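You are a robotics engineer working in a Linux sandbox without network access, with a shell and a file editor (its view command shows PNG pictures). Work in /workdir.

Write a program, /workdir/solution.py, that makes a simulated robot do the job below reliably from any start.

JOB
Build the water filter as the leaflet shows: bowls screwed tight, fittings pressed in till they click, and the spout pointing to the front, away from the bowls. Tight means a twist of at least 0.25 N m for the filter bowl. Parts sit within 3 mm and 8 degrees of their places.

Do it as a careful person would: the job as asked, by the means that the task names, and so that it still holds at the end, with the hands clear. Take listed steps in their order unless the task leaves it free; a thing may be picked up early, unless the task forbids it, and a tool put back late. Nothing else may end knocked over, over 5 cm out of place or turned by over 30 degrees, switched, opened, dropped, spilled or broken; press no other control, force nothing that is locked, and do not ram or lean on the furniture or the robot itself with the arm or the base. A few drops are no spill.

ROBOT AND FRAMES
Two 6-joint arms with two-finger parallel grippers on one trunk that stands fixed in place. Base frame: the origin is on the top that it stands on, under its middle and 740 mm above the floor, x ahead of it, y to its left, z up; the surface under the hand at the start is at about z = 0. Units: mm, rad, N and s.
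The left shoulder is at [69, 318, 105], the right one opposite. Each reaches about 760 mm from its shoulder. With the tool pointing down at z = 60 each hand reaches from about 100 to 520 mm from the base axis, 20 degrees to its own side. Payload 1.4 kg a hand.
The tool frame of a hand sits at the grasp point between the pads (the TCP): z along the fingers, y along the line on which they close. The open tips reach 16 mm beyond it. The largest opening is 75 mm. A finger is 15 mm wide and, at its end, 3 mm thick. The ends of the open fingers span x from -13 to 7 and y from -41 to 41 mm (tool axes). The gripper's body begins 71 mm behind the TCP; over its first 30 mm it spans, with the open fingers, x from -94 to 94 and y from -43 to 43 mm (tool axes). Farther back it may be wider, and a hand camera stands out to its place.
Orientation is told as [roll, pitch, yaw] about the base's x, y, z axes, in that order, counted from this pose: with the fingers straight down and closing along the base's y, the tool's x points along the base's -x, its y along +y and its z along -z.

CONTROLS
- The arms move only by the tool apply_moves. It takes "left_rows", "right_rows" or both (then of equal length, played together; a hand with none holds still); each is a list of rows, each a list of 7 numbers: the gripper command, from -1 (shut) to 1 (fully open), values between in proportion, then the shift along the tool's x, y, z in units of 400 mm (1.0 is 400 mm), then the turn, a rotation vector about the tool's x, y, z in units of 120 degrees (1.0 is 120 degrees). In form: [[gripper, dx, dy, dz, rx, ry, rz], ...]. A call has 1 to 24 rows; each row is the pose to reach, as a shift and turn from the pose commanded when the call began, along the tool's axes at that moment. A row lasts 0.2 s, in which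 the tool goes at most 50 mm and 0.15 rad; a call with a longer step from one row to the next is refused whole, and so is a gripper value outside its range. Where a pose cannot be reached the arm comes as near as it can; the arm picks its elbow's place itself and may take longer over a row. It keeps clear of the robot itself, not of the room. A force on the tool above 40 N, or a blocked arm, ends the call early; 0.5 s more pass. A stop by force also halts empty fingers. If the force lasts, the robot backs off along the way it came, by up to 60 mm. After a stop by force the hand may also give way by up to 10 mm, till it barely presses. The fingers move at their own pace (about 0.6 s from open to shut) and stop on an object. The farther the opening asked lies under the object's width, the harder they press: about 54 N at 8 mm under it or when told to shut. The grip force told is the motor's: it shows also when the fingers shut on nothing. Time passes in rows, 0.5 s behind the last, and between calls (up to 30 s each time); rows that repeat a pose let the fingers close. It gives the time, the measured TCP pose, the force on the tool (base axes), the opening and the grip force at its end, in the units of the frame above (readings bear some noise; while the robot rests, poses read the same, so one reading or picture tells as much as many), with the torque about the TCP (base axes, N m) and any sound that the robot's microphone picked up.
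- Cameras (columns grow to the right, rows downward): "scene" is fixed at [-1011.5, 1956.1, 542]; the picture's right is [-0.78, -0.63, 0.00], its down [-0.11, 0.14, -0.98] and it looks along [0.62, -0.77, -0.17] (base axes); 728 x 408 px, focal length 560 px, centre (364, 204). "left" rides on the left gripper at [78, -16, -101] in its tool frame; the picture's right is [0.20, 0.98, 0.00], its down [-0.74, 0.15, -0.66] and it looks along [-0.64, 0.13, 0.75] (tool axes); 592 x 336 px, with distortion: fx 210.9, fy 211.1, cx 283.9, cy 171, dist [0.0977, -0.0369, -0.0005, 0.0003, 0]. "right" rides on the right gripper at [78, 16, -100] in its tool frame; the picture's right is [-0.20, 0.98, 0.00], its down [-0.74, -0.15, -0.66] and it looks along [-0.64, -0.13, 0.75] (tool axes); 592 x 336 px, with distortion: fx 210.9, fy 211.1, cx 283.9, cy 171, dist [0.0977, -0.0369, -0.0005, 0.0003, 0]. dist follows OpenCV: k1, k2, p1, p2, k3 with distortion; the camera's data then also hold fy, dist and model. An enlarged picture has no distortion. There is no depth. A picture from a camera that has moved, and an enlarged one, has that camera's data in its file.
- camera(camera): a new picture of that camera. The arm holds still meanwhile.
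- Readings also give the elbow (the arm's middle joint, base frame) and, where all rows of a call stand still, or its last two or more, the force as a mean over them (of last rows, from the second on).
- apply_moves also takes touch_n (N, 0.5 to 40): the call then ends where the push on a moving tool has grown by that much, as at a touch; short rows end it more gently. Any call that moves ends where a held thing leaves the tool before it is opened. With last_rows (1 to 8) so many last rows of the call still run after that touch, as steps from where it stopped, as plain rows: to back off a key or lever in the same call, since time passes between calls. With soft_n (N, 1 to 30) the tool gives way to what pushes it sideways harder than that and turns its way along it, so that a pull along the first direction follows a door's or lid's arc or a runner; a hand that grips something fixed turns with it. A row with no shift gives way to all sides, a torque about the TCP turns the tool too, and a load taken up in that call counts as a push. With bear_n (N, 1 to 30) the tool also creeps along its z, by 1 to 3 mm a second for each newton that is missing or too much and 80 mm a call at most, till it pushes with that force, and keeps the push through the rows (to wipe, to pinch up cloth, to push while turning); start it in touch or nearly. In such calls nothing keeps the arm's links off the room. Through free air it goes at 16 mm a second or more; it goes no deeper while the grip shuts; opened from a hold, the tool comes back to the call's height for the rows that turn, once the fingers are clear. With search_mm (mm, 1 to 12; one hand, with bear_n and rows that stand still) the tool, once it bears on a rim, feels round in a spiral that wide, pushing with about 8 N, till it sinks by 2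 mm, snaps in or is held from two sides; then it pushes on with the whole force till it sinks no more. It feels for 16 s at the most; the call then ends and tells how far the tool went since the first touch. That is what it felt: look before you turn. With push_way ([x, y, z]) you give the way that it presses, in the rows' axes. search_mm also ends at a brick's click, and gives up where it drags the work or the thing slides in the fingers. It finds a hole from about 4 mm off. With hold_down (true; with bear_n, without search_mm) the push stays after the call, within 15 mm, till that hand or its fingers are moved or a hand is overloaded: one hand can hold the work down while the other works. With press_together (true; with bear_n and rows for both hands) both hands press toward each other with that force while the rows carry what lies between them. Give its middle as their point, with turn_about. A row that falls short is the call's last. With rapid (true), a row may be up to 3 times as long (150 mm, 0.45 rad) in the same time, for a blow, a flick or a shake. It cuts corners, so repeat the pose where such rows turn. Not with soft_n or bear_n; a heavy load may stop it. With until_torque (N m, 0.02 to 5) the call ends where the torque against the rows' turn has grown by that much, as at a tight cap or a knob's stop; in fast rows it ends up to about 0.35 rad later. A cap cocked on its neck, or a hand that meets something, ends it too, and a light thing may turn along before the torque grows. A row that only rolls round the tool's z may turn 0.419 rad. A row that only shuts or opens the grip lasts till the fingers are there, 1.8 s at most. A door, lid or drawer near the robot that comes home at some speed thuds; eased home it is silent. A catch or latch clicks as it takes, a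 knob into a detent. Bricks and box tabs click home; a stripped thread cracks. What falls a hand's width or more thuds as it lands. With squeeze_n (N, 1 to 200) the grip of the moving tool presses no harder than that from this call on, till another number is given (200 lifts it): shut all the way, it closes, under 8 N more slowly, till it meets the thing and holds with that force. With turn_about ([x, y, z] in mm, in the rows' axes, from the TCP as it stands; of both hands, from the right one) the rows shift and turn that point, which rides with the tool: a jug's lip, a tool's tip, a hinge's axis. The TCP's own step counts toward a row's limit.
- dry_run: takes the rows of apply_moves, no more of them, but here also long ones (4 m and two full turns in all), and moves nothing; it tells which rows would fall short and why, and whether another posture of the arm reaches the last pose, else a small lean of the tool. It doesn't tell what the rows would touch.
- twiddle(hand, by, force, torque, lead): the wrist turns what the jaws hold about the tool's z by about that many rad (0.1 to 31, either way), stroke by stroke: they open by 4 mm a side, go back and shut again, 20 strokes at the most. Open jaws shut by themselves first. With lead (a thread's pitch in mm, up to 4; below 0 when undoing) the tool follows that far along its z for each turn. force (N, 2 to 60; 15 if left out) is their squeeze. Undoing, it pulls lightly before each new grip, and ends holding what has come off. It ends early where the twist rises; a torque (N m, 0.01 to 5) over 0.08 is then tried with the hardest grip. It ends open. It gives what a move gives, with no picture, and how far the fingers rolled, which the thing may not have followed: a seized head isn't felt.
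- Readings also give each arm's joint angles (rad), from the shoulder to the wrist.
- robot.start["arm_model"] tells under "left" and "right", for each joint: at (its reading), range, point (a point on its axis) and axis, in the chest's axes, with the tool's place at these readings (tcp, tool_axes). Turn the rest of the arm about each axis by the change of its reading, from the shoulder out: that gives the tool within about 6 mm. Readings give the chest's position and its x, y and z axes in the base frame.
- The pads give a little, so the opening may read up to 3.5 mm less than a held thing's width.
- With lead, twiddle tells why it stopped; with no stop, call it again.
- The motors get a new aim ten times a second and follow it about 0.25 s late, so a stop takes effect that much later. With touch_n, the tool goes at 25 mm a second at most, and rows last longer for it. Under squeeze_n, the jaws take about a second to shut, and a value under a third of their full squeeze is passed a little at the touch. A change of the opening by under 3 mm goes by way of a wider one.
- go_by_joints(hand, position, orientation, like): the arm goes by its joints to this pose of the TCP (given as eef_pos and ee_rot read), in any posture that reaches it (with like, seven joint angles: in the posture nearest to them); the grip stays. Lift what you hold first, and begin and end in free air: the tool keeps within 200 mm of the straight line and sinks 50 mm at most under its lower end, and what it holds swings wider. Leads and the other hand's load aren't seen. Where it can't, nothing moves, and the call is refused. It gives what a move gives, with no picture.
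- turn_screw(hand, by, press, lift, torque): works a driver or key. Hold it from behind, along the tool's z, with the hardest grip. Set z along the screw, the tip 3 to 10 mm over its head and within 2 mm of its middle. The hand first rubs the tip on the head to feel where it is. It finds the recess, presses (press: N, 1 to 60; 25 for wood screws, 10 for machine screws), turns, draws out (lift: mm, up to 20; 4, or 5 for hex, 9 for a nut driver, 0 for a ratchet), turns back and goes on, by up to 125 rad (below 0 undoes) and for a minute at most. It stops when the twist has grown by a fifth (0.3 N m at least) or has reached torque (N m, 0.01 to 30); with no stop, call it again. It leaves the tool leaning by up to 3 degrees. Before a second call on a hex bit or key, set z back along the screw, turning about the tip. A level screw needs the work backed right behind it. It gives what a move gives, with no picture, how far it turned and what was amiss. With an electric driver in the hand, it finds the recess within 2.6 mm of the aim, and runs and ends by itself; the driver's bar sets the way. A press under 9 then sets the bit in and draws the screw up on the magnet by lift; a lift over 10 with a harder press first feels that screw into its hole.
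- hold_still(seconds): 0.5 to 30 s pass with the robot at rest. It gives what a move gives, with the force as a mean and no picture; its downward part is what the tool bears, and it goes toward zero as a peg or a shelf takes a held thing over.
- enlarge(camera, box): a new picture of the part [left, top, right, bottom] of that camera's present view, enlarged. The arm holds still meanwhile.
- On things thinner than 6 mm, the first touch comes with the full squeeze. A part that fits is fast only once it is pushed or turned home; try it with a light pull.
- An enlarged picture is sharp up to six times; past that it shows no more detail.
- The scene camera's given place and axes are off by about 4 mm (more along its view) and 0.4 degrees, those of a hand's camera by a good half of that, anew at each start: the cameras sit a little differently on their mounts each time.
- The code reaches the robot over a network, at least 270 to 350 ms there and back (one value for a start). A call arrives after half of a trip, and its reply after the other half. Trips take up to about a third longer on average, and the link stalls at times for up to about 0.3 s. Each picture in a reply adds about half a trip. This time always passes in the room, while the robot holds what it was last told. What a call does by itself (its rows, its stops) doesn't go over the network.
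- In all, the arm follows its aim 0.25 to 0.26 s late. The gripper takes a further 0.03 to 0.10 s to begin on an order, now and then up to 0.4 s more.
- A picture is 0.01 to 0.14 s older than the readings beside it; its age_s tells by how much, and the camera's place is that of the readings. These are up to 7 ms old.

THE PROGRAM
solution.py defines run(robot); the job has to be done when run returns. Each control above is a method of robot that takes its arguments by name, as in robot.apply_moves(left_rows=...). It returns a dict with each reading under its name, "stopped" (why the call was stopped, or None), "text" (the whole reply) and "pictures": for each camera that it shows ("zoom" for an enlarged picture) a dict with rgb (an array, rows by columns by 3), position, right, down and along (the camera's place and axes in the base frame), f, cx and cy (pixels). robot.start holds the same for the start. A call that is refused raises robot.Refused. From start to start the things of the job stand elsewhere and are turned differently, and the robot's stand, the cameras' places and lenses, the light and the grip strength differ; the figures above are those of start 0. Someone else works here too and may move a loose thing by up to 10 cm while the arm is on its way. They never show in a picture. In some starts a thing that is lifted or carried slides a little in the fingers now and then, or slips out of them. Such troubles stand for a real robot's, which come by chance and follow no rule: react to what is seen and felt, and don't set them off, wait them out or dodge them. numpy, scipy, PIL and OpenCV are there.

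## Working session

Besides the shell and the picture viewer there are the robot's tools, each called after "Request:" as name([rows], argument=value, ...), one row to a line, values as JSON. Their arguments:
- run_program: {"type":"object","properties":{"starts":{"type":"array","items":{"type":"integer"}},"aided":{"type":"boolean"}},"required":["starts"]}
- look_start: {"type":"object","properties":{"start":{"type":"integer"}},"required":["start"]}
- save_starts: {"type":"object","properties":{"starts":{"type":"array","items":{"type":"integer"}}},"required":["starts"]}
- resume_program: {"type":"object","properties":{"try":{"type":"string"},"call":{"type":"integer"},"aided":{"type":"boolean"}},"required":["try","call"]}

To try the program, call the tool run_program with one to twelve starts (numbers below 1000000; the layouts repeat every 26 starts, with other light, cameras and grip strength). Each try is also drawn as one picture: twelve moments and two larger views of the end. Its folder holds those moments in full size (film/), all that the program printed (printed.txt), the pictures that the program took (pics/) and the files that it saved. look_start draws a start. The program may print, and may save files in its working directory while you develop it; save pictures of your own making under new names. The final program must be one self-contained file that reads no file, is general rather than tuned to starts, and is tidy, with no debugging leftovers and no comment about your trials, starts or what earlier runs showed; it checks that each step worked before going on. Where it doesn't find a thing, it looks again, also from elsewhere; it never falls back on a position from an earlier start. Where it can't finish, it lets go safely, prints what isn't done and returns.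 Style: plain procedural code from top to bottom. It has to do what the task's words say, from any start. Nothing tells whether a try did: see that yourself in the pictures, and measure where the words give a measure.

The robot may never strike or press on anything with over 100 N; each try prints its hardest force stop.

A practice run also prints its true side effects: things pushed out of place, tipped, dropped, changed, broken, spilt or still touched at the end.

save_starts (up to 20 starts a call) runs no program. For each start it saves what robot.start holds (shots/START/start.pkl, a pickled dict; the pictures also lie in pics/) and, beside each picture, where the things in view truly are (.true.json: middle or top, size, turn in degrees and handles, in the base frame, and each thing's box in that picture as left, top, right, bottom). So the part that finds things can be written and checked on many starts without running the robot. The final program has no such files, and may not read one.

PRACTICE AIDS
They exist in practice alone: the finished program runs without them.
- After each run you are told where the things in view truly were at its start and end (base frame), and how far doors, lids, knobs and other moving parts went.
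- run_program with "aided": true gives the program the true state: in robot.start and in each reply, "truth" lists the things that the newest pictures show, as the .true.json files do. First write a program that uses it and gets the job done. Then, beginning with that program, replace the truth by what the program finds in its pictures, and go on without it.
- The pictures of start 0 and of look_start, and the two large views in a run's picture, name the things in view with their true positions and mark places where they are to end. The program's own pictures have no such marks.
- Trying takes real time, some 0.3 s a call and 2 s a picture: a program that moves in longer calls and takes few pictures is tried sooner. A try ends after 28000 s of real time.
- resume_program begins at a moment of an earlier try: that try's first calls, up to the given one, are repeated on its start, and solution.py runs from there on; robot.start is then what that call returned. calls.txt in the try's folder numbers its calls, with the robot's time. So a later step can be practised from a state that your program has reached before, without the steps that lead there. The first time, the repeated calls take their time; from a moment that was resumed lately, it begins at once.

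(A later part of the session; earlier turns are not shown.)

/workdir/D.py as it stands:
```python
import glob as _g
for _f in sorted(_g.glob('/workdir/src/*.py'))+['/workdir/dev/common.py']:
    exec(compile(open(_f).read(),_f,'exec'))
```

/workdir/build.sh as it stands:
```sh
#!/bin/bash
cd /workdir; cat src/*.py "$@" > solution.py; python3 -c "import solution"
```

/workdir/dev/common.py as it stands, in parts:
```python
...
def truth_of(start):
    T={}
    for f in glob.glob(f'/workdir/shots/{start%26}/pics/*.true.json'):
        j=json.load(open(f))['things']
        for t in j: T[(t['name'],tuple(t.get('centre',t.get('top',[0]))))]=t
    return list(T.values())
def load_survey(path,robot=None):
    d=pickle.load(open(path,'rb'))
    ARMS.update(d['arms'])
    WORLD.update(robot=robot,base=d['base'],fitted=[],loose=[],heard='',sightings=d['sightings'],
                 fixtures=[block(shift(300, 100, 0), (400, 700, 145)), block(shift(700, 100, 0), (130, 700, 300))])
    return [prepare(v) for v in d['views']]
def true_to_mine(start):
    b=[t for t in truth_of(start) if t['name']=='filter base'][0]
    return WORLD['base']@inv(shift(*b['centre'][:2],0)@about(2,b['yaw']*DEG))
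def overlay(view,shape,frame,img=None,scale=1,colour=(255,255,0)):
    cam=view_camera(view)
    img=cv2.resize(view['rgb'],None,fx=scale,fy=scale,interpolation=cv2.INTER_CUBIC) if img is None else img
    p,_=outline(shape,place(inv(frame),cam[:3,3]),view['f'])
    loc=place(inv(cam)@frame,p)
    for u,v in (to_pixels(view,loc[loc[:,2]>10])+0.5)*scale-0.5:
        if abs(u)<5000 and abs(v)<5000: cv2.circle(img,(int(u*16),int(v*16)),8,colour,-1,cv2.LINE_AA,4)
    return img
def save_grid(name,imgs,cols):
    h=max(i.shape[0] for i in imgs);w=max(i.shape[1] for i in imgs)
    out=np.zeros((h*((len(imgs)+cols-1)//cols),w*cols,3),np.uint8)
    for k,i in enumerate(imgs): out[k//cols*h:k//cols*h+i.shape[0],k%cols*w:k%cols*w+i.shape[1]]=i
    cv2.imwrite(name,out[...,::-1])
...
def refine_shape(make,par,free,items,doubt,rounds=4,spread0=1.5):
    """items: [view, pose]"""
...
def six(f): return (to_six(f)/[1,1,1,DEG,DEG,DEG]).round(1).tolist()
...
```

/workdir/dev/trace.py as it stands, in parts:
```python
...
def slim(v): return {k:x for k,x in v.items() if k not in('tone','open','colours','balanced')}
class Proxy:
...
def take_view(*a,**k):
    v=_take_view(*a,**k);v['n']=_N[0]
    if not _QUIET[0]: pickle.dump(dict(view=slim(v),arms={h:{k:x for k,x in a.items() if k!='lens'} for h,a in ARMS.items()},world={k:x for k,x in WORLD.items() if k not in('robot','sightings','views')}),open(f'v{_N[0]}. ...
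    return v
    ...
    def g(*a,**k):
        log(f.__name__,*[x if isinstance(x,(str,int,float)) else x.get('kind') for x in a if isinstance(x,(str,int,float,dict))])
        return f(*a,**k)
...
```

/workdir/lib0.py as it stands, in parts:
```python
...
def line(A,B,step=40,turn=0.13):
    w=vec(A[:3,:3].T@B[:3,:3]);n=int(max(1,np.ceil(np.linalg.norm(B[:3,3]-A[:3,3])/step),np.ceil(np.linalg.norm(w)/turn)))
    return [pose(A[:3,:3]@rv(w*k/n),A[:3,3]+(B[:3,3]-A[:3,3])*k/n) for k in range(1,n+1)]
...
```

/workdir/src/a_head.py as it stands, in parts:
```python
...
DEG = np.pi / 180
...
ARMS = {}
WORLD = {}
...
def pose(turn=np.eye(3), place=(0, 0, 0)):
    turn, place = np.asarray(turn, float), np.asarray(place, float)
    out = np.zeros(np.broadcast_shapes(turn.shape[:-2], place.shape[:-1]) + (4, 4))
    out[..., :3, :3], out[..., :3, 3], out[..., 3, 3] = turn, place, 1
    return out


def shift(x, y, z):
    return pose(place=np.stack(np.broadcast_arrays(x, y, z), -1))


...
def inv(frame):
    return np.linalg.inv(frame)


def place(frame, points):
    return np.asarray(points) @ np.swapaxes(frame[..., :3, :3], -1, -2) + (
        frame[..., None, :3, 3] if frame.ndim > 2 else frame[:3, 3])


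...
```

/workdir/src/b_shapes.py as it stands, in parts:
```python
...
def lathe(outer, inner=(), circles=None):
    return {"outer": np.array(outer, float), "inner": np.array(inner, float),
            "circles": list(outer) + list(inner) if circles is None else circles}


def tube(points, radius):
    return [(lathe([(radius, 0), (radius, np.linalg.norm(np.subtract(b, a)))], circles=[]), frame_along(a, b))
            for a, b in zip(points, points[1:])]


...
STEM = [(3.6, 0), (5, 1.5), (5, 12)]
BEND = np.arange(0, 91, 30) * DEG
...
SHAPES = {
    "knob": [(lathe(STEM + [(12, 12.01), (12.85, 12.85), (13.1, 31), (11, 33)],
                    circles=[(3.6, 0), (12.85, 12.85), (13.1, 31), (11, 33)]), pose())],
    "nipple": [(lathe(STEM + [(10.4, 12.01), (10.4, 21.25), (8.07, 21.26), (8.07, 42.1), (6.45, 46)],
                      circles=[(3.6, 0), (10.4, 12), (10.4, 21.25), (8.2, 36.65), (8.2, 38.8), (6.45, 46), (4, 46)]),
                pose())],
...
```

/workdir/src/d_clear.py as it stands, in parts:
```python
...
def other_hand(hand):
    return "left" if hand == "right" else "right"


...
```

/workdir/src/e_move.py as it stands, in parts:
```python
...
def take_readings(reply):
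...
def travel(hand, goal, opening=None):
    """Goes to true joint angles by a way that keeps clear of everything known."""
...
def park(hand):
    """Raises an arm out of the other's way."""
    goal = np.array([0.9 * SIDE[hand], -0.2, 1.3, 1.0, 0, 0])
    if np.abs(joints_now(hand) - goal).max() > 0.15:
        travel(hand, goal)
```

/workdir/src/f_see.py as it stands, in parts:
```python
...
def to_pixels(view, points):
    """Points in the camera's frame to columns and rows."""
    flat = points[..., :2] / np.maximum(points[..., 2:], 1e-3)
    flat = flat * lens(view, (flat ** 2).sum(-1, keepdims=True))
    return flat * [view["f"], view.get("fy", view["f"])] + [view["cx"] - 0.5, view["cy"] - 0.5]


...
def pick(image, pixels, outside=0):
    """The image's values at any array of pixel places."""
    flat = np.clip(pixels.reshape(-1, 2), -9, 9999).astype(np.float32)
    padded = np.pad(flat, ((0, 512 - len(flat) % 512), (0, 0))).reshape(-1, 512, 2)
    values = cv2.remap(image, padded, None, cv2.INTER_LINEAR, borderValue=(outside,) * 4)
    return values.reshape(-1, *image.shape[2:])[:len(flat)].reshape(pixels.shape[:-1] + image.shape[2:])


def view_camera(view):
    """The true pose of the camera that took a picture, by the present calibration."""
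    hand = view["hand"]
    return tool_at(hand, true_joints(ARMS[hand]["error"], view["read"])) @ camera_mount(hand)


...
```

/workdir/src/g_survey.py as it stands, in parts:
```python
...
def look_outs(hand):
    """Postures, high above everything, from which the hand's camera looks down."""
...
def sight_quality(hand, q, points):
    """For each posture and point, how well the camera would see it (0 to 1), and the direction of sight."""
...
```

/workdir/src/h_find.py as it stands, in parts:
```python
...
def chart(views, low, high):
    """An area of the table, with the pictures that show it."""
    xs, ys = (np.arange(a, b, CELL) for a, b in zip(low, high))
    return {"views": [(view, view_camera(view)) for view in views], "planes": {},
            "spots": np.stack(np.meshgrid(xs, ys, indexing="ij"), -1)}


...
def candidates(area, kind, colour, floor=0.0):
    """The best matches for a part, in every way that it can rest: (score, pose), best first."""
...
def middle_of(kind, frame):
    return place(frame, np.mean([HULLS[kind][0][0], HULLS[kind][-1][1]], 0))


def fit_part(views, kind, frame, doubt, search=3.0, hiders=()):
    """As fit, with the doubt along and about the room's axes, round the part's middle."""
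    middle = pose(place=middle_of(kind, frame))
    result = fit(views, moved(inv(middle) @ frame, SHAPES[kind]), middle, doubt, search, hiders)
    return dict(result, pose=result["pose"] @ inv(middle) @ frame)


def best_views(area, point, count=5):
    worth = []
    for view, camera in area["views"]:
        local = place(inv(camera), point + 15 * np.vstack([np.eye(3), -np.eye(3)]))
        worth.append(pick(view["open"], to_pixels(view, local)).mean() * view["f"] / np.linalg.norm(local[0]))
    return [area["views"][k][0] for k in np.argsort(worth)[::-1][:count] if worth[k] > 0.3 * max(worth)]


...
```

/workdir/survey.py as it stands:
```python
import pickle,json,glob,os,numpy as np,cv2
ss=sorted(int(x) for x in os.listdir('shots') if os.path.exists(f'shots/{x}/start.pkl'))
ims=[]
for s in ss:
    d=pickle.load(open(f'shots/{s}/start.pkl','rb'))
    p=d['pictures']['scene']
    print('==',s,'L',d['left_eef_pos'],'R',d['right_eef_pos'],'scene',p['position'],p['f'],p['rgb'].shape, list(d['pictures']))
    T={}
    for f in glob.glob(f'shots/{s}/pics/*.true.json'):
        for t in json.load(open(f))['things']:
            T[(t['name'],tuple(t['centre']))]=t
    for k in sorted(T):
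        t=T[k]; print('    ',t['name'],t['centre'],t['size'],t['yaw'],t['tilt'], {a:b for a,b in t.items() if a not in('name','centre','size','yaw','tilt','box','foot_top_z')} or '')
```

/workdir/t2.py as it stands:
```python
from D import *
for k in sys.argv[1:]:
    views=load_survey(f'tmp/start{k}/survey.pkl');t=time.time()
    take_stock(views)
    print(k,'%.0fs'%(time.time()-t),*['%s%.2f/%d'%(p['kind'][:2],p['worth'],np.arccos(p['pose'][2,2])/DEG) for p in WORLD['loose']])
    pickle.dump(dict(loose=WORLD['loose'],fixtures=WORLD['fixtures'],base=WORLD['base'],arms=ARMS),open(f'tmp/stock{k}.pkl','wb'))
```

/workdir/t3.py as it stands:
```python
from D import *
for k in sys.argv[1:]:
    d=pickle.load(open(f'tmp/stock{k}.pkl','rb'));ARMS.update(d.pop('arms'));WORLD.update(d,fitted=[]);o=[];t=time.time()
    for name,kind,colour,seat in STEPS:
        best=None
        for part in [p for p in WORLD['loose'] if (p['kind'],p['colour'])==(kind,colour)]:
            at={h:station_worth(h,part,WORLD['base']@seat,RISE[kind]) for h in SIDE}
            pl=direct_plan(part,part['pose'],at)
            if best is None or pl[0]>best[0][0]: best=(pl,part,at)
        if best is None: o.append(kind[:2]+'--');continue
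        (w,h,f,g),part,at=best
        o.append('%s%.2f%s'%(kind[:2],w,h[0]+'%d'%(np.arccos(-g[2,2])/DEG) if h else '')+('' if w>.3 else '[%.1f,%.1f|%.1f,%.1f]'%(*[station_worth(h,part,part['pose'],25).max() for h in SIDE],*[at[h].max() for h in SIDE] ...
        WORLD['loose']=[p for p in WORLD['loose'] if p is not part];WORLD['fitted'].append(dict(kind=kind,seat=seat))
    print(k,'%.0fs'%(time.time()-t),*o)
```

```bash
cd /workdir && sed -n '/^def run/,$p' runs/018_start1/solution.py; sed -n '/^def run/,$p' runs/017_start1/solution.py; grep -h "fit " runs/01[78]_start1/trace.txt | awk '{print $2,$3,$4}' | awk '{k=$1" "$2; sub("s=","",$3); a[k]=a[k]" "$3} END{for(k in a) print k,a[k]}' | cut -c1-420; cat dev/survey.py
```

```text
def run(robot):
    robot=Proxy(robot)
    restore('/workdir/runs/017_start1/state_186.pkl',robot)
    views=[prepare(v) for v in pickle.load(open('/workdir/tmp/start1/survey.pkl','rb'))['views']]
    area=chart(views,(0,0),(4,4))
    WORLD['fixtures']=[f for f in WORLD['fixtures'] if f[1][2]>=20 or f[0][1,3]<80]+[b for p in WORLD['loose'] if p['kind']=='ring' for b in ring_stand(area,p['pose'])]
    _QUIET[0]=False
    take_readings(robot.start)
    for name,kind,colour,seat in STEPS[len(WORLD['fitted']):10]:
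        best=None
        for part in [p for p in WORLD['loose'] if (p['kind'],p['colour'])==(kind,colour)]:
            at={h:station_worth(h,part,WORLD['base']@seat@shift(0,0,6*(kind=='ring')),RISE[kind]) for h in SIDE}
            pl=direct_plan(part,part['pose'],at)
            if best is None or pl[0]>best[0][0]: best=pl,part
        (w,hand,f,g),part=best
        log('PLAN',name,w,hand,six(g));park(other_hand(hand))
        pick_up(hand,part,g);checkpoint()
        bring_over(hand,seat)
        S=WORLD['base']@seat
        def rel(): return six(inv(S)@load_pose(hand))[:3]
        if kind=='bowl':
            S=look_at_work(hand,seat);log('at',rel());checkpoint();return
        glide(hand,tool_for(hand,S@shift(0,0,ENTRY[kind]+9)))
        S=look_at_work(hand,seat);log('at',rel());checkpoint()
        ok=enter(hand,S@shift(0,0,ENTRY[kind]));log('entered',ok,rel())
        if not ok: print(name,'not in');take_view(hand,extent(kind,S,10));return
        now=inv(S)@load_pose(hand)
        goal=tool_for(hand,S@shift(now[0,3],now[1,3],6 if kind=='ring' else 0));glide(hand,goal,3,learn=0);log('at',rel())
        for F in {'ring':(),'cartridge':(3,)}.get(kind,(5,9,13,18,24)):
            if WORLD['heard']: break
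            push(hand,goal,S[:3,3],F,rest=3);log('F',F,rel(),WORLD['heard'])
        WORLD['heard']=''
        if kind!='ring':
            push(hand,goal,S[:3,3],1);log('0',rel())
            look_at_work(hand,seat)
        let_go(hand)
        v=take_view(hand,extent(kind,S,10));S2=measure_seat(hand,[take_view(hand),v],seat);fit_part([v],kind,S2,(1,1,3,.02,.02,.02),2,base_obstacles())
        WORLD['fitted'].append(dict(kind=kind,seat=seat));checkpoint()
def run(robot):
    robot=Proxy(robot)
    restore('/workdir/runs/014_start1/state_109.pkl',robot)
    _QUIET[0]=False
    take_readings(robot.start)
    for name,kind,colour,seat in STEPS[len(WORLD['fitted']):9]:
        best=None
        for part in [p for p in WORLD['loose'] if (p['kind'],p['colour'])==(kind,colour)]:
            at={h:station_worth(h,part,WORLD['base']@seat,RISE[kind]) for h in SIDE}
            pl=direct_plan(part,part['pose'],at)
            if best is None or pl[0]>best[0][0]: best=pl,part
        (w,hand,f,g),part=best
        log('PLAN',name,w,hand,six(g));park(other_hand(hand))
        pick_up(hand,part,g);checkpoint()
        bring_over(hand,seat)
        S=WORLD['base']@seat
        def rel(): return six(inv(S)@load_pose(hand))[:3]
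        glide(hand,tool_for(hand,S@shift(0,0,ENTRY[kind]+9)))
        S=look_at_work(hand,seat);log('at',rel());checkpoint()
        ok=enter(hand,S@shift(0,0,ENTRY[kind]));log('entered',ok,rel())
        if not ok: print(name,'not in');take_view(hand,extent(kind,S,10));return
        now=inv(S)@load_pose(hand)
        goal=tool_for(hand,S@shift(now[0,3],now[1,3],6 if kind=='ring' else 0));glide(hand,goal,3,learn=0);log('at',rel())
        for F in {'ring':(),'cartridge':(3,)}.get(kind,(5,9,13,18,24)):
            if WORLD['heard']: break
            push(hand,goal,S[:3,3],F,rest=3);log('F',F,rel(),WORLD['heard'])
        WORLD['heard']=''
        push(hand,goal,S[:3,3],1);log('0',rel())
        look_at_work(hand,seat)
        let_go(hand)
        v=take_view(hand,extent(kind,S,10));S2=measure_seat(hand,[take_view(hand),v],seat);fit_part([v],kind,S2,(1,1,3,.02,.02,.02))
        WORLD['fitted'].append(dict(kind=kind,seat=seat));checkpoint()
2v 10b  0.64 0.67 0.68 0.68 0.65 0.65
2v 11b  0.67 0.67 0.64 0.64
2v 12b  0.69 0.70 0.60 0.60
2v 13b  0.63 0.64 0.63 0.62 0.61 0.60
2v 14b  0.58 0.58 0.53 0.53 0.56 0.56
2v 15b  0.65 0.65
2v 8b  0.71 0.71 0.73 0.72 0.65 0.65
1v 1b  0.74 0.77 0.73 0.75 0.79 0.80 0.78 0.77 0.72 0.78 0.79 0.77 0.80 0.82 0.83 0.70 0.70 0.69 0.75 0.75 0.77 0.76 0.70 0.71 0.45 0.47 0.46 0.74 0.75 0.75 0.75 0.77 0.78 0.75 0.74 0.69 0.69 0.80 0.76 0.76 0.74 0.74 0.63 0.64 0.79 0.81 0.82 0.77 0.77 0.73 0.73 0.78 0.78 0.74 0.86 0.86 0.86 0.86 0.85 0.85 0.80 0.79 0.87 0.85 0.85 0.82 0.83 0.82 0.83
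2v 9b  0.65 0.64 0.68 0.69 0.60 0.60
import pickle,time
np.set_printoptions(precision=1,suppress=True,linewidth=160)
def slim(v): return {k:x for k,x in v.items() if k not in('tone','open','colours')}
def run(robot):
    begin(robot)
    seen=np.zeros(len(TABLE));views=[]
    park('right')
    for hand in SIDE:
        v=survey_arm(hand,seen);views+=v;park(hand)
    r=np.array([to_six(inv(s)@inv(view_camera(view))@WORLD['base'])/[1,1,1,DEG,DEG,DEG] for view,s,w in WORLD['sightings']])
    print(len(views),len(r),WORLD['base'][:2,3],np.sqrt((r**2).mean(0)))
    pickle.dump(dict(views=[slim(v) for v in views],arms=ARMS,base=WORLD['base'],seen=seen,sightings=[(slim(v),s,w) for v,s,w in WORLD['sightings']]),open('survey.pkl','wb'))
```

```bash
cd /workdir && time python3 t2.py 3 9 12 14 25 0 && time python3 t3.py 3 9 12 14 25 0
```

```text
3 21s bo0.40/0 bo0.38/0 bo0.35/0 ca0.39/0 ca0.48/0 ca0.52/0 ri0.62/0 ri0.61/0 ri0.42/0 kn0.49/0 kn0.49/0 ni0.28/0 sp0.09/94
9 19s bo0.41/0 bo0.41/0 bo0.38/0 ca0.45/0 ca0.43/0 ca0.43/0 ri0.63/0 ri0.54/0 ri0.51/0 kn0.46/0 kn0.43/0 ni0.37/0 sp0.12/94
12 20s bo0.39/0 bo0.37/0 bo0.31/0 ca0.37/0 ca0.33/0 ca0.30/0 ri0.45/0 ri0.41/0 ri0.33/0 kn0.45/0 kn0.41/0 ni0.14/0 sp0.10/0
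14 17s bo0.41/0 bo0.36/0 bo0.30/0 ca0.41/0 ca0.47/0 ca0.38/0 ri0.56/0 ri0.55/0 ri0.53/0 kn0.38/179 kn0.48/0 ni0.39/0 sp0.23/1
25 20s bo0.33/0 bo0.32/0 bo0.30/0 ca0.27/0 ca0.30/1 ca0.30/0 ri0.43/0 ri0.36/0 ri0.33/0 kn0.37/0 kn0.24/0 ni0.22/179 sp0.18/0
0 20s bo0.39/0 bo0.39/0 bo0.37/0 ca0.35/0 ca0.39/0 ca0.53/0 ri0.48/0 ri0.48/0 ri0.40/0 kn0.42/0 kn0.46/0 ni0.30/0 sp0.17/0
3 9s ni0.73l12 kn0.82l19 kn0.82r19 ri0.26l4[0.8,0.8|0.5,0.5] ri0.21r27[0.7,0.7|0.5,0.5] ri0.20l12[0.6,0.7|0.5,0.5] ca0.82l19 ca0.82l19 ca0.81r19 bo0.78l35 bo0.78r35 bo0.78r35 sp0.03l72[0.6,0.7|0.8,0.9]
9 9s ni0.74l12 kn0.82l19 kn0.82r19 ri0.25l12[0.8,0.8|0.5,0.5] ri0.25l12[0.8,0.8|0.5,0.5] ri0.22l12[0.7,0.7|0.5,0.5] ca0.81l27 ca0.82l19 ca0.81l27 bo0.78l35 bo0.79l35 bo0.79r35 sp0.00[0.7,0.7|0.9,0.9]
12 7s ni0.62l42 kn0.73r42 kn0.82l19 ri0.28l12[0.9,0.9|0.5,0.4] ri0.24l12[0.7,0.8|0.5,0.5] ri0.23l19[0.8,0.8|0.5,0.5] ca0.81l27 ca0.80l27 ca0.81l27 bo0.79l35 bo0.78l35 bo0.77r42 sp0.00[0.7,0.9|0.9,0.8]
14 8s ni0.74l12 kn0.00[0.7,0.7|0.9,0.9] kn0.82l19 ri0.29l12[0.9,0.0|0.5,0.0] ri0.25l12[0.8,0.7|0.5,0.4] ri0.24l12[0.8,0.8|0.5,0.4] ca0.82l19 ca0.82l19 ca0.80l27 bo0.78l35 bo0.79l35 bo0.78l35 sp0.57r42
25 6s ni0.00[0.8,0.0|0.9,0.0] kn0.41l4 kn0.00[0.0,0.0|0.9,0.9] ri0.26l12[0.8,0.0|0.5,0.0] ri0.24l12[0.8,0.7|0.5,0.0] ri0.24l12[0.7,0.0|0.5,0.4] ca0.81l27 ca0.81l19 ca0.81l27 bo0.79l35 bo0.78l35 bo0.73l27 sp0.20r72[0.9,0.9|0.9,0.7]
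0 7s ni0.74l12 kn0.41l17 kn0.82l19 ri0.25l12[0.8,0.0|0.5,0.0] ri0.23l12[0.8,0.5|0.5,0.0] ri0.23l12[0.7,0.0|0.5,0.3] ca0.82l19 ca0.82l19 ca0.82l19 bo0.79l35 bo0.79l35 bo0.79l35 sp0.20r72[0.9,0.9|0.9,0.7]
real	2m2.027s
user	2m5.753s
sys	0m2.482s

real	0m46.381s
user	0m45.396s
sys	0m1.172s
```

```bash
cd /workdir && cat > t4.py <<'EOF'
from D import *
imgs=[]
for k in (3,9,12,14,0,1):
    views=load_survey(f'tmp/start{k}/survey.pkl')
    t=[t for t in truth_of(k) if t['name']=='spout'][0];print(k,t)
    c=place(true_to_mine(k),t['centre'])
    area=chart(views,c[:2]-100,c[:2]+100)
    ms=candidates(area,'spout','chrome')[:4]
    print([(round(float(s),2),six(f)[:3],int(np.arccos(f[2,2])/DEG)) for s,f in ms])
    vs=best_views(area,c,3)
    r=fit_part(best_views(area,c),'spout',ms[0][1],(4,4,2,.02,.02,.15));print(r['score'])
    for v in vs[:2]:
        px=to_pixels(v,place(inv(view_camera(v)),c));img=overlay(v,SHAPES['spout'],r['pose'],scale=2)
        x,y=(px*2).astype(int);img=np.pad(img,((150,150),(150,150),(0,0)));imgs.append(img[y+10:y+290,x+10:x+290])
save_grid('tmp/g.png',imgs,4)
EOF
python3 t4.py
```

```text
3 {'name': 'spout', 'centre': [178.0, -142.0, 11.0], 'size': [27.0, 72.0, 131.0], 'yaw': 16.0, 'tilt': 95, 'foot_top_z': [-8.0, 30.0]}
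[(0.41, [246.3, -135.7, 15.0], 94), (0.24, [222.2, -148.6, 7.0], 0), (0.23, [249.0, -153.4, 15.0], 94), (0.22, [180.2, -114.6, 7.0], 0)]
0.2625331211009488
9 {'name': 'spout', 'centre': [229.0, -178.0, 11.0], 'size': [27.0, 72.0, 131.0], 'yaw': 69.0, 'tilt': 95, 'foot_top_z': [-8.0, 30.0]}
[(0.34, [266.5, -119.8, 15.0], 94), (0.3, [233.6, -262.6, 7.0], 0), (0.24, [259.6, -254.6, 7.0], 0), (0.2, [217.6, -246.6, 7.0], 0)]
0.3066241023932327Traceback (most recent call last):
  File "/workdir/t4.py", line 5, in <module>
    t=[t for t in truth_of(k) if t['name']=='spout'][0];print(k,t)
      ~~~~~~~~~~~~~~~~~~~~~~~~~~~~~~~~~~~~~~~~~~~~~~^^^
IndexError: list index out of range
```

View /workdir/tmp/g.png

```text
The path /workdir/tmp/g.png does not exist. Please provide a valid path.
```

```bash
cd /workdir && sed -i "s/    t=\[t for t in truth_of(k) if t\['name'\]=='spout'\]\[0\];print(k,t)/    t=([t for t in truth_of(k) if t['name']=='spout']+[dict(centre=[230,-150,10])])[0];print(k,t)/" t4.py && python3 t4.py; ls shots | tr '\n' ' '
```

```text
3 {'name': 'spout', 'centre': [178.0, -142.0, 11.0], 'size': [27.0, 72.0, 131.0], 'yaw': 16.0, 'tilt': 95, 'foot_top_z': [-8.0, 30.0]}
[(0.41, [246.3, -135.7, 15.0], 94), (0.24, [222.2, -148.6, 7.0], 0), (0.23, [249.0, -153.4, 15.0], 94), (0.22, [180.2, -114.6, 7.0], 0)]
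0.2625331211009488
9 {'name': 'spout', 'centre': [229.0, -178.0, 11.0], 'size': [27.0, 72.0, 131.0], 'yaw': 69.0, 'tilt': 95, 'foot_top_z': [-8.0, 30.0]}
[(0.34, [266.5, -119.8, 15.0], 94), (0.3, [233.6, -262.6, 7.0], 0), (0.24, [259.6, -254.6, 7.0], 0), (0.2, [217.6, -246.6, 7.0], 0)]
0.3066241023932327
12 {'centre': [230, -150, 10]}
[(0.35, [229.2, -204.6, 7.0], 0), (0.26, [253.2, -146.6, 7.0], 0), (0.22, [327.6, -249.1, 15.0], 94), (0.2, [327.6, -172.2, 15.0], 94)]
0.2513029718182373
14 {'name': 'spout', 'centre': [240.0, 33.0, 73.0], 'size': [27.0, 72.0, 131.0], 'yaw': -3.0, 'tilt': 0, 'foot_top_z': [7.0, 139.0]}
[(0.43, [242.2, 56.5, 7.0], 0), (0.35, [162.2, 96.5, 7.0], 0), (0.28, [302.2, 108.5, 7.0], 0), (0.18, [305.0, 141.3, 15.0], 94)]
0.5243500198580717
0 {'centre': [230, -150, 10]}
[(0.22, [223.1, -168.8, 7.0], 0), (0.21, [271.1, -170.8, 7.0], 0), (0.19, [245.1, -200.8, 7.0], 0), (0.18, [245.1, -232.8, 7.0], 0)]
0.2562222124845039
1 {'name': 'spout', 'centre': [238.0, -130.0, 73.0], 'size': [27.0, 72.0, 131.0], 'yaw': 0.0, 'tilt': 0, 'foot_top_z': [7.0, 139.0]}
[(0.43, [240.2, -106.7, 7.0], 0), (0.16, [196.2, -48.7, 7.0], 0), (0.14, [270.2, -210.7, 7.0], 0), (0.13, [245.4, -102.0, 15.0], 94)]
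0.47736614331089217
0 1 10 11 12 13 14 15 16 17 18 2 20 21 22 23 24 25 26 27 3 4 5 6 7 8 9 
```

View /workdir/tmp/g.png

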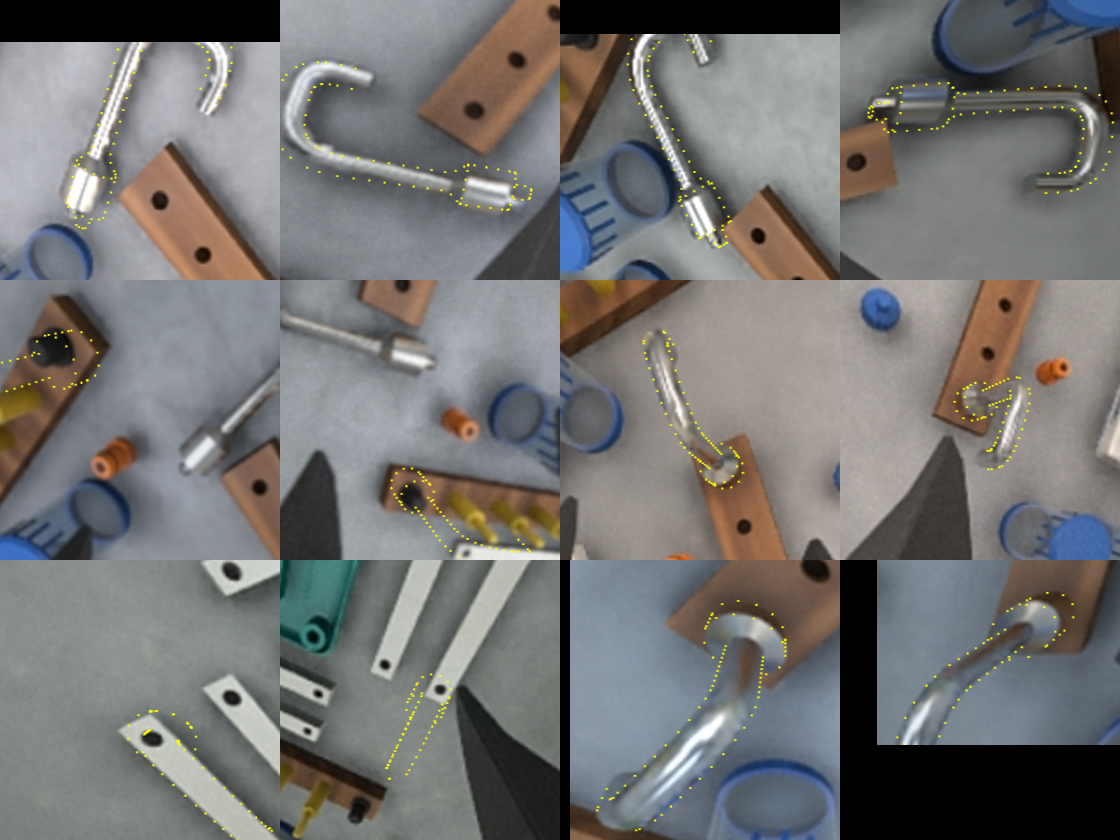

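```bash
cd /workdir && cat >> src/g_survey.py <<'EOF'
def look_around(spot, radius, count):
    """Pictures of the surroundings of a spot on the table, from several sides."""
    hand = "left" if spot[1] > 0 else "right"
    hand = hand if ARMS[hand]["held"] is None else other_hand(hand)
    park(other_hand(hand))
    points = np.array([(spot[0] + x, spot[1] + y, 20) for x in (-radius, 0, radius) for y in (-radius, 0, radius)])
    pool = look_outs(hand)
    quality, rays = sight_quality(hand, pool, points)
    views, wanted = [], np.ones_like(quality)
    for _ in range(count):
        best = (quality * wanted).sum(1).argmax()
        travel(hand, pool[best])
        views.append(take_view(hand, None if radius > 60 else np.vstack([points, points + [0, 0, 120]])))
        wanted *= 1 - np.sqrt(quality[best]) * (0.3 + 0.65 * np.exp(-((rays - rays[best]) ** 2).sum(-1) / 0.3 ** 2))
    return views


EOF
tail -30 src/g_survey.py | head -12
cat > dev/m2.py <<'EOF'
def run(robot):
    robot=Proxy(robot)
    k=K
    d=pickle.load(open(f'/workdir/tmp/stock{k}.pkl','rb'));ARMS.update(d.pop('arms'));WORLD.update(d,fitted=[],robot=robot,heard='',sightings=[])
    for a in ARMS.values():
        a.update(sag=np.zeros(6),way=np.zeros(6),held=None,lost=False)
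    take_readings(robot.start)
    sp=[p for p in WORLD['loose'] if p['kind']=='spout'][0]
    views=look_around(middle_of('spout',sp['pose']),55,6)
    pickle.dump(dict(views=[slim(v) for v in views],arms=ARMS,base=WORLD['base'],sightings=[],pose=sp['pose']),open('survey.pkl','wb'))
EOF
(echo K=3; cat dev/m2.py) > tmp/m.py; ./build.sh dev/trace.py tmp/m.py; tail -1 runs/011_start3/calls.txt;  tail -1 runs/011_start14/calls.txt
```

```text
            sight = sight_quality(hand, pool, marks)[0]
            worth = (0.5 + worth) * np.sqrt(sight[:, :3].min(1) * sight.mean(1))
        if visited:
            worth = worth * np.clip(np.linalg.norm(pool[:, None] - visited, axis=-1).min(1), 0, 1.2)
        cost = np.abs(pool - joints_now(hand)).max(1)
        visited.append(pool[(worth / (1 + 0.1 * cost)).argmax()])
        travel(hand, visited[-1])
        views.append(take_view(hand))
        add_sighting(views[-1])
        seen += sight_quality(hand, joints_now(hand)[None], TABLE)[0][0]
    return views

75 165.6 s apply_moves
72 157.3 s apply_moves
```

Request:
resume_program(try="011_start3", call=75)

```text
start 3: the program ran to its end; ended at 206 s after 15 calls; force stops 0; side effects: none; picture: runs/023_start3/film.png
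truly, at the start (base frame, mm): filter base middle [322.0, 99.0, 36.0], turned -86.0 degrees; seal ring middle [188.0, 314.0, 23.0], turned 89.0 degrees; sediment cartridge middle [269.0, 365.0, 43.0], turned 176.0 degrees; seal ring middle [187.0, 228.0, 23.0], turned 89.0 degrees; carbon cartridge middle [438.0, 262.0, 43.0], turned -13.0 degrees; seal ring middle [186.0, 142.0, 23.0], turned 89.0 degrees; ceramic cartridge middle [93.0, 122.0, 43.0], turned -114.0 degrees; filter bowl middle [290.0, -128.0, 54.0], turned -91.0 degrees; filter bowl middle [365.0, -160.0, 54.0], turned 74.0 degrees; filter bowl middle [441.0, -73.0, 54.0], turned 95.0 degrees; hose nipple middle [118.0, 51.0, 23.0], turned 18.0 degrees; blue knob middle [125.0, 4.0, 17.0], turned -149.0 degrees; red knob middle [34.0, 160.0, 17.0], turned 97.0 degrees; spout middle [178.0, -142.0, 11.0], turned 16.0 degrees; glass peg middle [403.0, -260.0, 60.0], turned 90.0 degrees; corner post middle [360.0, -260.0, 50.0], turned 90.0 degrees
truly, at the end (base frame, mm): filter base middle [322.0, 99.0, 36.0], turned -86.0 degrees; sediment cartridge middle [269.0, 365.0, 43.0], turned 176.0 degrees; seal ring middle [187.0, 228.0, 23.0], turned 89.0 degrees; carbon cartridge middle [438.0, 262.0, 43.0], turned -13.0 degrees; seal ring middle [186.0, 142.0, 23.0], turned 89.0 degrees; filter bowl middle [290.0, -128.0, 54.0], turned -91.0 degrees; filter bowl middle [365.0, -160.0, 54.0], turned 74.0 degrees; filter bowl middle [441.0, -73.0, 54.0], turned 95.0 degrees; blue knob middle [125.0, 4.0, 17.0], turned -149.0 degrees; red knob middle [34.0, 160.0, 17.0], turned 97.0 degrees; spout middle [178.0, -142.0, 11.0], turned 16.0 degrees; fittings block middle [188.0, -40.0, 10.0], turned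 -90.0 degrees; corner post middle [316.0, -260.0, 50.0], turned 90.0 degrees; corner post middle [272.0, -260.0, 50.0], turned 90.0 degrees; corner post middle [360.0, -260.0, 50.0], turned 90.0 degrees; glass peg middle [403.0, -260.0, 60.0], turned 90.0 degrees
```

```bash
cd /workdir; (echo K=14; cat dev/m2.py) > tmp/m.py; ./build.sh dev/trace.py tmp/m.py
```

```text
(no output)
```

Request:
resume_program(try="011_start14", call=72)

```text
start 14: the program ran to its end; ended at 196 s after 15 calls; force stops 0; side effects: none; picture: runs/024_start14/film.png
truly, at the start (base frame, mm): filter base middle [452.0, 207.0, 36.0], turned -94.0 degrees; seal ring middle [240.0, 448.0, 23.0], turned 92.0 degrees; sediment cartridge middle [349.0, 489.0, 43.0], turned -133.0 degrees; seal ring middle [243.0, 362.0, 23.0], turned 92.0 degrees; carbon cartridge middle [423.0, 408.0, 43.0], turned -132.0 degrees; seal ring middle [245.0, 276.0, 23.0], turned 92.0 degrees; ceramic cartridge middle [552.0, 486.0, 43.0], turned 56.0 degrees; filter bowl middle [334.0, -36.0, 54.0], turned 91.0 degrees; filter bowl middle [408.0, -28.0, 54.0], turned 97.0 degrees; filter bowl middle [490.0, -22.0, 54.0], turned 79.0 degrees; hose nipple middle [302.0, 110.0, 23.0], turned 123.0 degrees; blue knob middle [159.0, 96.0, 17.0], turned 40.0 degrees; red knob middle [158.0, 433.0, 17.0], turned 118.0 degrees; spout middle [240.0, 33.0, 73.0], turned -3.0 degrees; short rail middle [396.0, -213.0, 7.0], turned 0.0 degrees; drip tray middle [411.0, -410.0, 11.0], turned -90.0 degrees
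truly, at the end (base frame, mm): filter base middle [452.0, 207.0, 36.0], turned -94.0 degrees; seal ring middle [240.0, 448.0, 23.0], turned 92.0 degrees; sediment cartridge middle [349.0, 489.0, 43.0], turned -133.0 degrees; seal ring middle [243.0, 362.0, 23.0], turned 92.0 degrees; carbon cartridge middle [423.0, 408.0, 43.0], turned -132.0 degrees; seal ring middle [245.0, 276.0, 23.0], turned 92.0 degrees; ceramic cartridge middle [552.0, 486.0, 43.0], turned 56.0 degrees; filter bowl middle [334.0, -36.0, 54.0], turned 91.0 degrees; filter bowl middle [408.0, -28.0, 54.0], turned 97.0 degrees; filter bowl middle [490.0, -22.0, 54.0], turned 79.0 degrees; hose nipple middle [302.0, 110.0, 23.0], turned 123.0 degrees; blue knob middle [159.0, 96.0, 17.0], turned 40.0 degrees; red knob middle [158.0, 433.0, 17.0], turned 118.0 degrees; spout middle [240.0, 33.0, 73.0], turned -3.0 degrees; corner post middle [278.0, -110.0, 50.0], turned 90.0 degrees; corner post middle [410.0, -110.0, 50.0], turned 90.0 degrees
```

```bash
cd /workdir && cat > t5.py <<'EOF'
from D import *
imgs=[]
for r in ('023_start3','024_start14'):
    views=load_survey(f'runs/{r}/survey.pkl');P=pickle.load(open(f'runs/{r}/survey.pkl','rb'))['pose']
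    for s in (5,2): q=fit_part(views,'spout',P,(4,4,4,.1,.1,.15),s);P=q['pose']
    print(q['score'],six(P))
    imgs+=[overlay(v,SHAPES['spout'],P) for v in views[:4]]
save_grid('tmp/g.png',imgs,2)
EOF
python3 t5.py
```

```text
0.311594147746551 [246.0, -139.2, 12.4, 122.5, 22.7, -113.7]
0.528127923147725 [243.6, 54.7, 4.1, -0.3, 0.1, -2.3]
```

View /workdir/tmp/g.png

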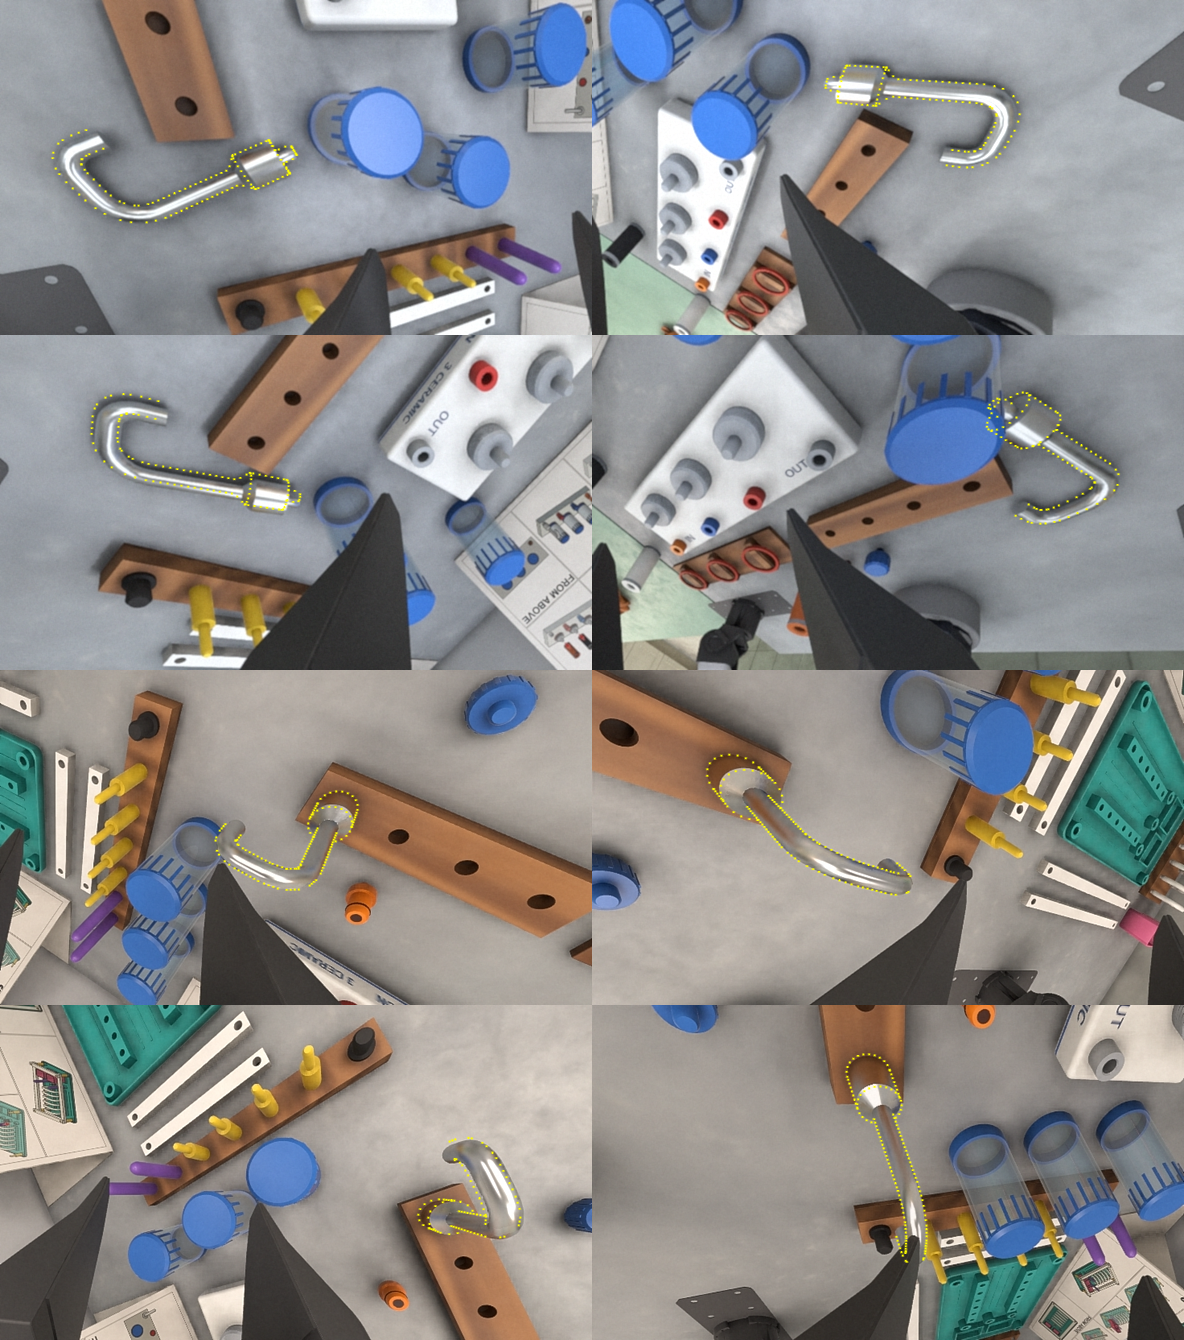

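```bash
cd /workdir && cat > t5.py <<'EOF'
from D import *
imgs=[]
views=load_survey(f'runs/023_start3/survey.pkl');P=pickle.load(open(f'runs/023_start3/survey.pkl','rb'))['pose']
for s in (5,2): q=fit_part(views,'spout',P,(4,4,4,.1,.1,.15),s);P=q['pose']
# rectify onto the spout's own plane
for v in [views[i] for i in (0,1,2,5)]:
    z,y=np.meshgrid(np.arange(-10,140,.25),np.arange(-70,20,.25))
    px=to_pixels(v,place(inv(view_camera(v))@P,np.stack([0*z,y,z],-1)))
    img=np.ascontiguousarray(pick(v['rgb'],px))
    for k in range(0,150,10): cv2.line(img,(k*4,0),(k*4,8),(255,0,0),1);cv2.putText(img,str(k-10),(k*4,20),0,.35,(255,0,0))
    for k in range(0,90,10): cv2.line(img,(0,k*4),(8,k*4),(255,0,0),1);cv2.putText(img,str(k-70),(9,k*4+4),0,.35,(255,0,0))
    imgs.append(img)
save_grid('tmp/g.png',imgs,2)
EOF
python3 t5.py
```

```text
(no output)
```

View /workdir/tmp/g.png

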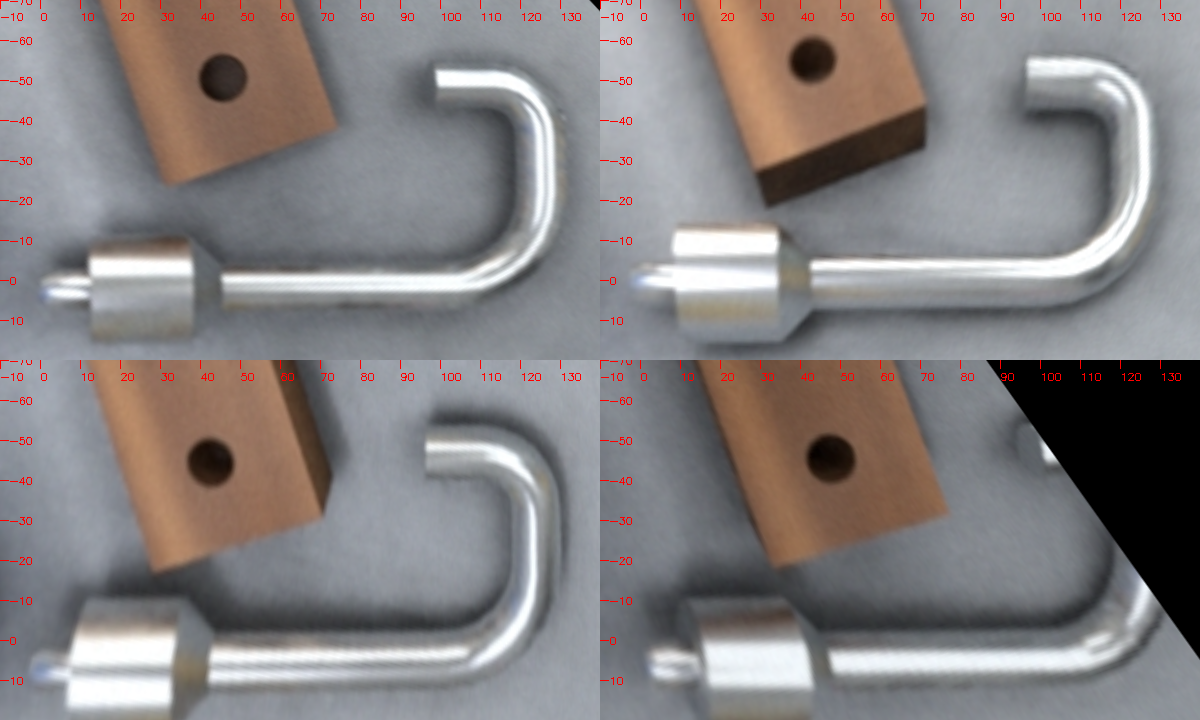

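```bash
cd /workdir && cat > t5.py <<'EOF'
from D import *
def make(rb,z1,z2,rt,b1,b2,top,ny,nz):
    H=([(0,0,z2)]+[(0,-b1+b1*np.cos(a),top-b1+b1*np.sin(a)) for a in BEND]+[(0,-ny+b2-b2*np.sin(a),top-b2+b2*np.cos(a)) for a in BEND]+[(0,-ny,nz)])
    return [(lathe(STEM+[(rb,12.01),(rb,z1),(rt,z2)],circles=[(3.6,0),(rb,12),(rb,z1),(rt,z2)]),pose())]+tube(H,rt)+[(lathe([(rt,0),(rt,.1)],circles=[(rt,0)]),shift(0,-ny,nz))]
par=dict(rb=13.3,z1=38,z2=46,rt=6.2,b1=21,b2=13,top=125,ny=51.5,nz=99)
items=[];cams={}
for r in ('023_start3','024_start14'):
    views=load_survey(f'runs/{r}/survey.pkl');P=pickle.load(open(f'runs/{r}/survey.pkl','rb'))['pose']
    SHAPES['spout']=make(**par)
    for s in (5,2): q=fit_part(views,'spout',P,(4,4,2,.03,.03,.15),s);P=q['pose']
    for v in views:
        Q=P
        for s in (5,2,1.2): q=fit_part([v],'spout',Q,(3,3,1,.01,.01,.02),s);Q=q['pose']
        print('%.2f'%q['score'],q['count'],six(inv(P)@Q))
        v['cam']=view_camera(v);items.append([v,Q])
view_camera=lambda v:v['cam']
par=refine_shape(make,par,list(par),items,(.7,.7,.7,.005,.005,.01),6)
imgs=[]
for v,Q in items:
    px=to_pixels(v,place(inv(view_camera(v)),middle_of('spout',Q)));img=overlay(v,make(**par),Q,scale=1.5)
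    x,y=(px*1.5).astype(int);img=np.pad(img,((200,200),(200,200),(0,0)));imgs.append(img[y+30:y+370,x+30:x+370])
save_grid('tmp/g.png',imgs,4)
EOF
python3 t5.py
```

```text
0.35 144 [1.5, 0.5, 1.1, -1.7, -0.3, -0.2]
0.45 133 [1.0, -1.2, -2.3, -0.5, 0.3, -0.2]
0.57 127 [-0.6, 1.5, -0.4, -0.6, -0.2, 0.2]
0.39 126 [-0.6, -1.9, 1.8, 0.4, 0.3, 0.4]
0.44 124 [-0.2, 0.0, 0.2, -0.2, -0.5, 0.0]
0.37 99 [-0.0, 2.6, 1.4, 2.0, 0.2, 0.3]
0.62 136 [-0.1, 0.1, -2.7, -0.0, 0.7, 0.5]
0.73 142 [0.1, -0.2, -1.7, 0.4, -0.1, -0.6]
0.67 103 [-1.6, 1.3, -2.4, -0.4, -0.1, 0.2]
0.67 125 [0.1, -1.1, -1.1, -0.3, -0.1, 1.2]
0.61 128 [1.0, -0.7, -0.8, 0.1, 0.1, 1.7]
0.72 92 [-0.4, 3.3, -1.3, -0.2, -0.3, 0.6]
0.452 {'rb': 13.54, 'z1': 36.75, 'z2': 45.53, 'rt': 6.03, 'b1': 21.55, 'b2': 13.1, 'top': 125.15, 'ny': 51.34, 'nz': 97.89}
0.510 {'rb': 13.64, 'z1': 36.28, 'z2': 45.18, 'rt': 6.01, 'b1': 21.69, 'b2': 12.91, 'top': 125.07, 'ny': 51.27, 'nz': 97.75}
0.512 {'rb': 13.67, 'z1': 36.14, 'z2': 45.05, 'rt': 6.01, 'b1': 21.79, 'b2': 12.89, 'top': 125.05, 'ny': 51.25, 'nz': 97.75}
0.517 {'rb': 13.68, 'z1': 36.12, 'z2': 45.02, 'rt': 6.01, 'b1': 21.79, 'b2': 12.88, 'top': 125.06, 'ny': 51.23, 'nz': 97.78}
0.515 {'rb': 13.68, 'z1': 36.11, 'z2': 45.01, 'rt': 6.01, 'b1': 21.8, 'b2': 12.87, 'top': 125.09, 'ny': 51.21, 'nz': 97.82}
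0.516 {'rb': 13.68, 'z1': 36.1, 'z2': 44.98, 'rt': 6.01, 'b1': 21.82, 'b2': 12.88, 'top': 125.12, 'ny': 51.2, 'nz': 97.85}
  sd [0.06, 0.25, 0.31, 0.03, 0.53, 0.64, 0.37, 0.18, 0.41]
```

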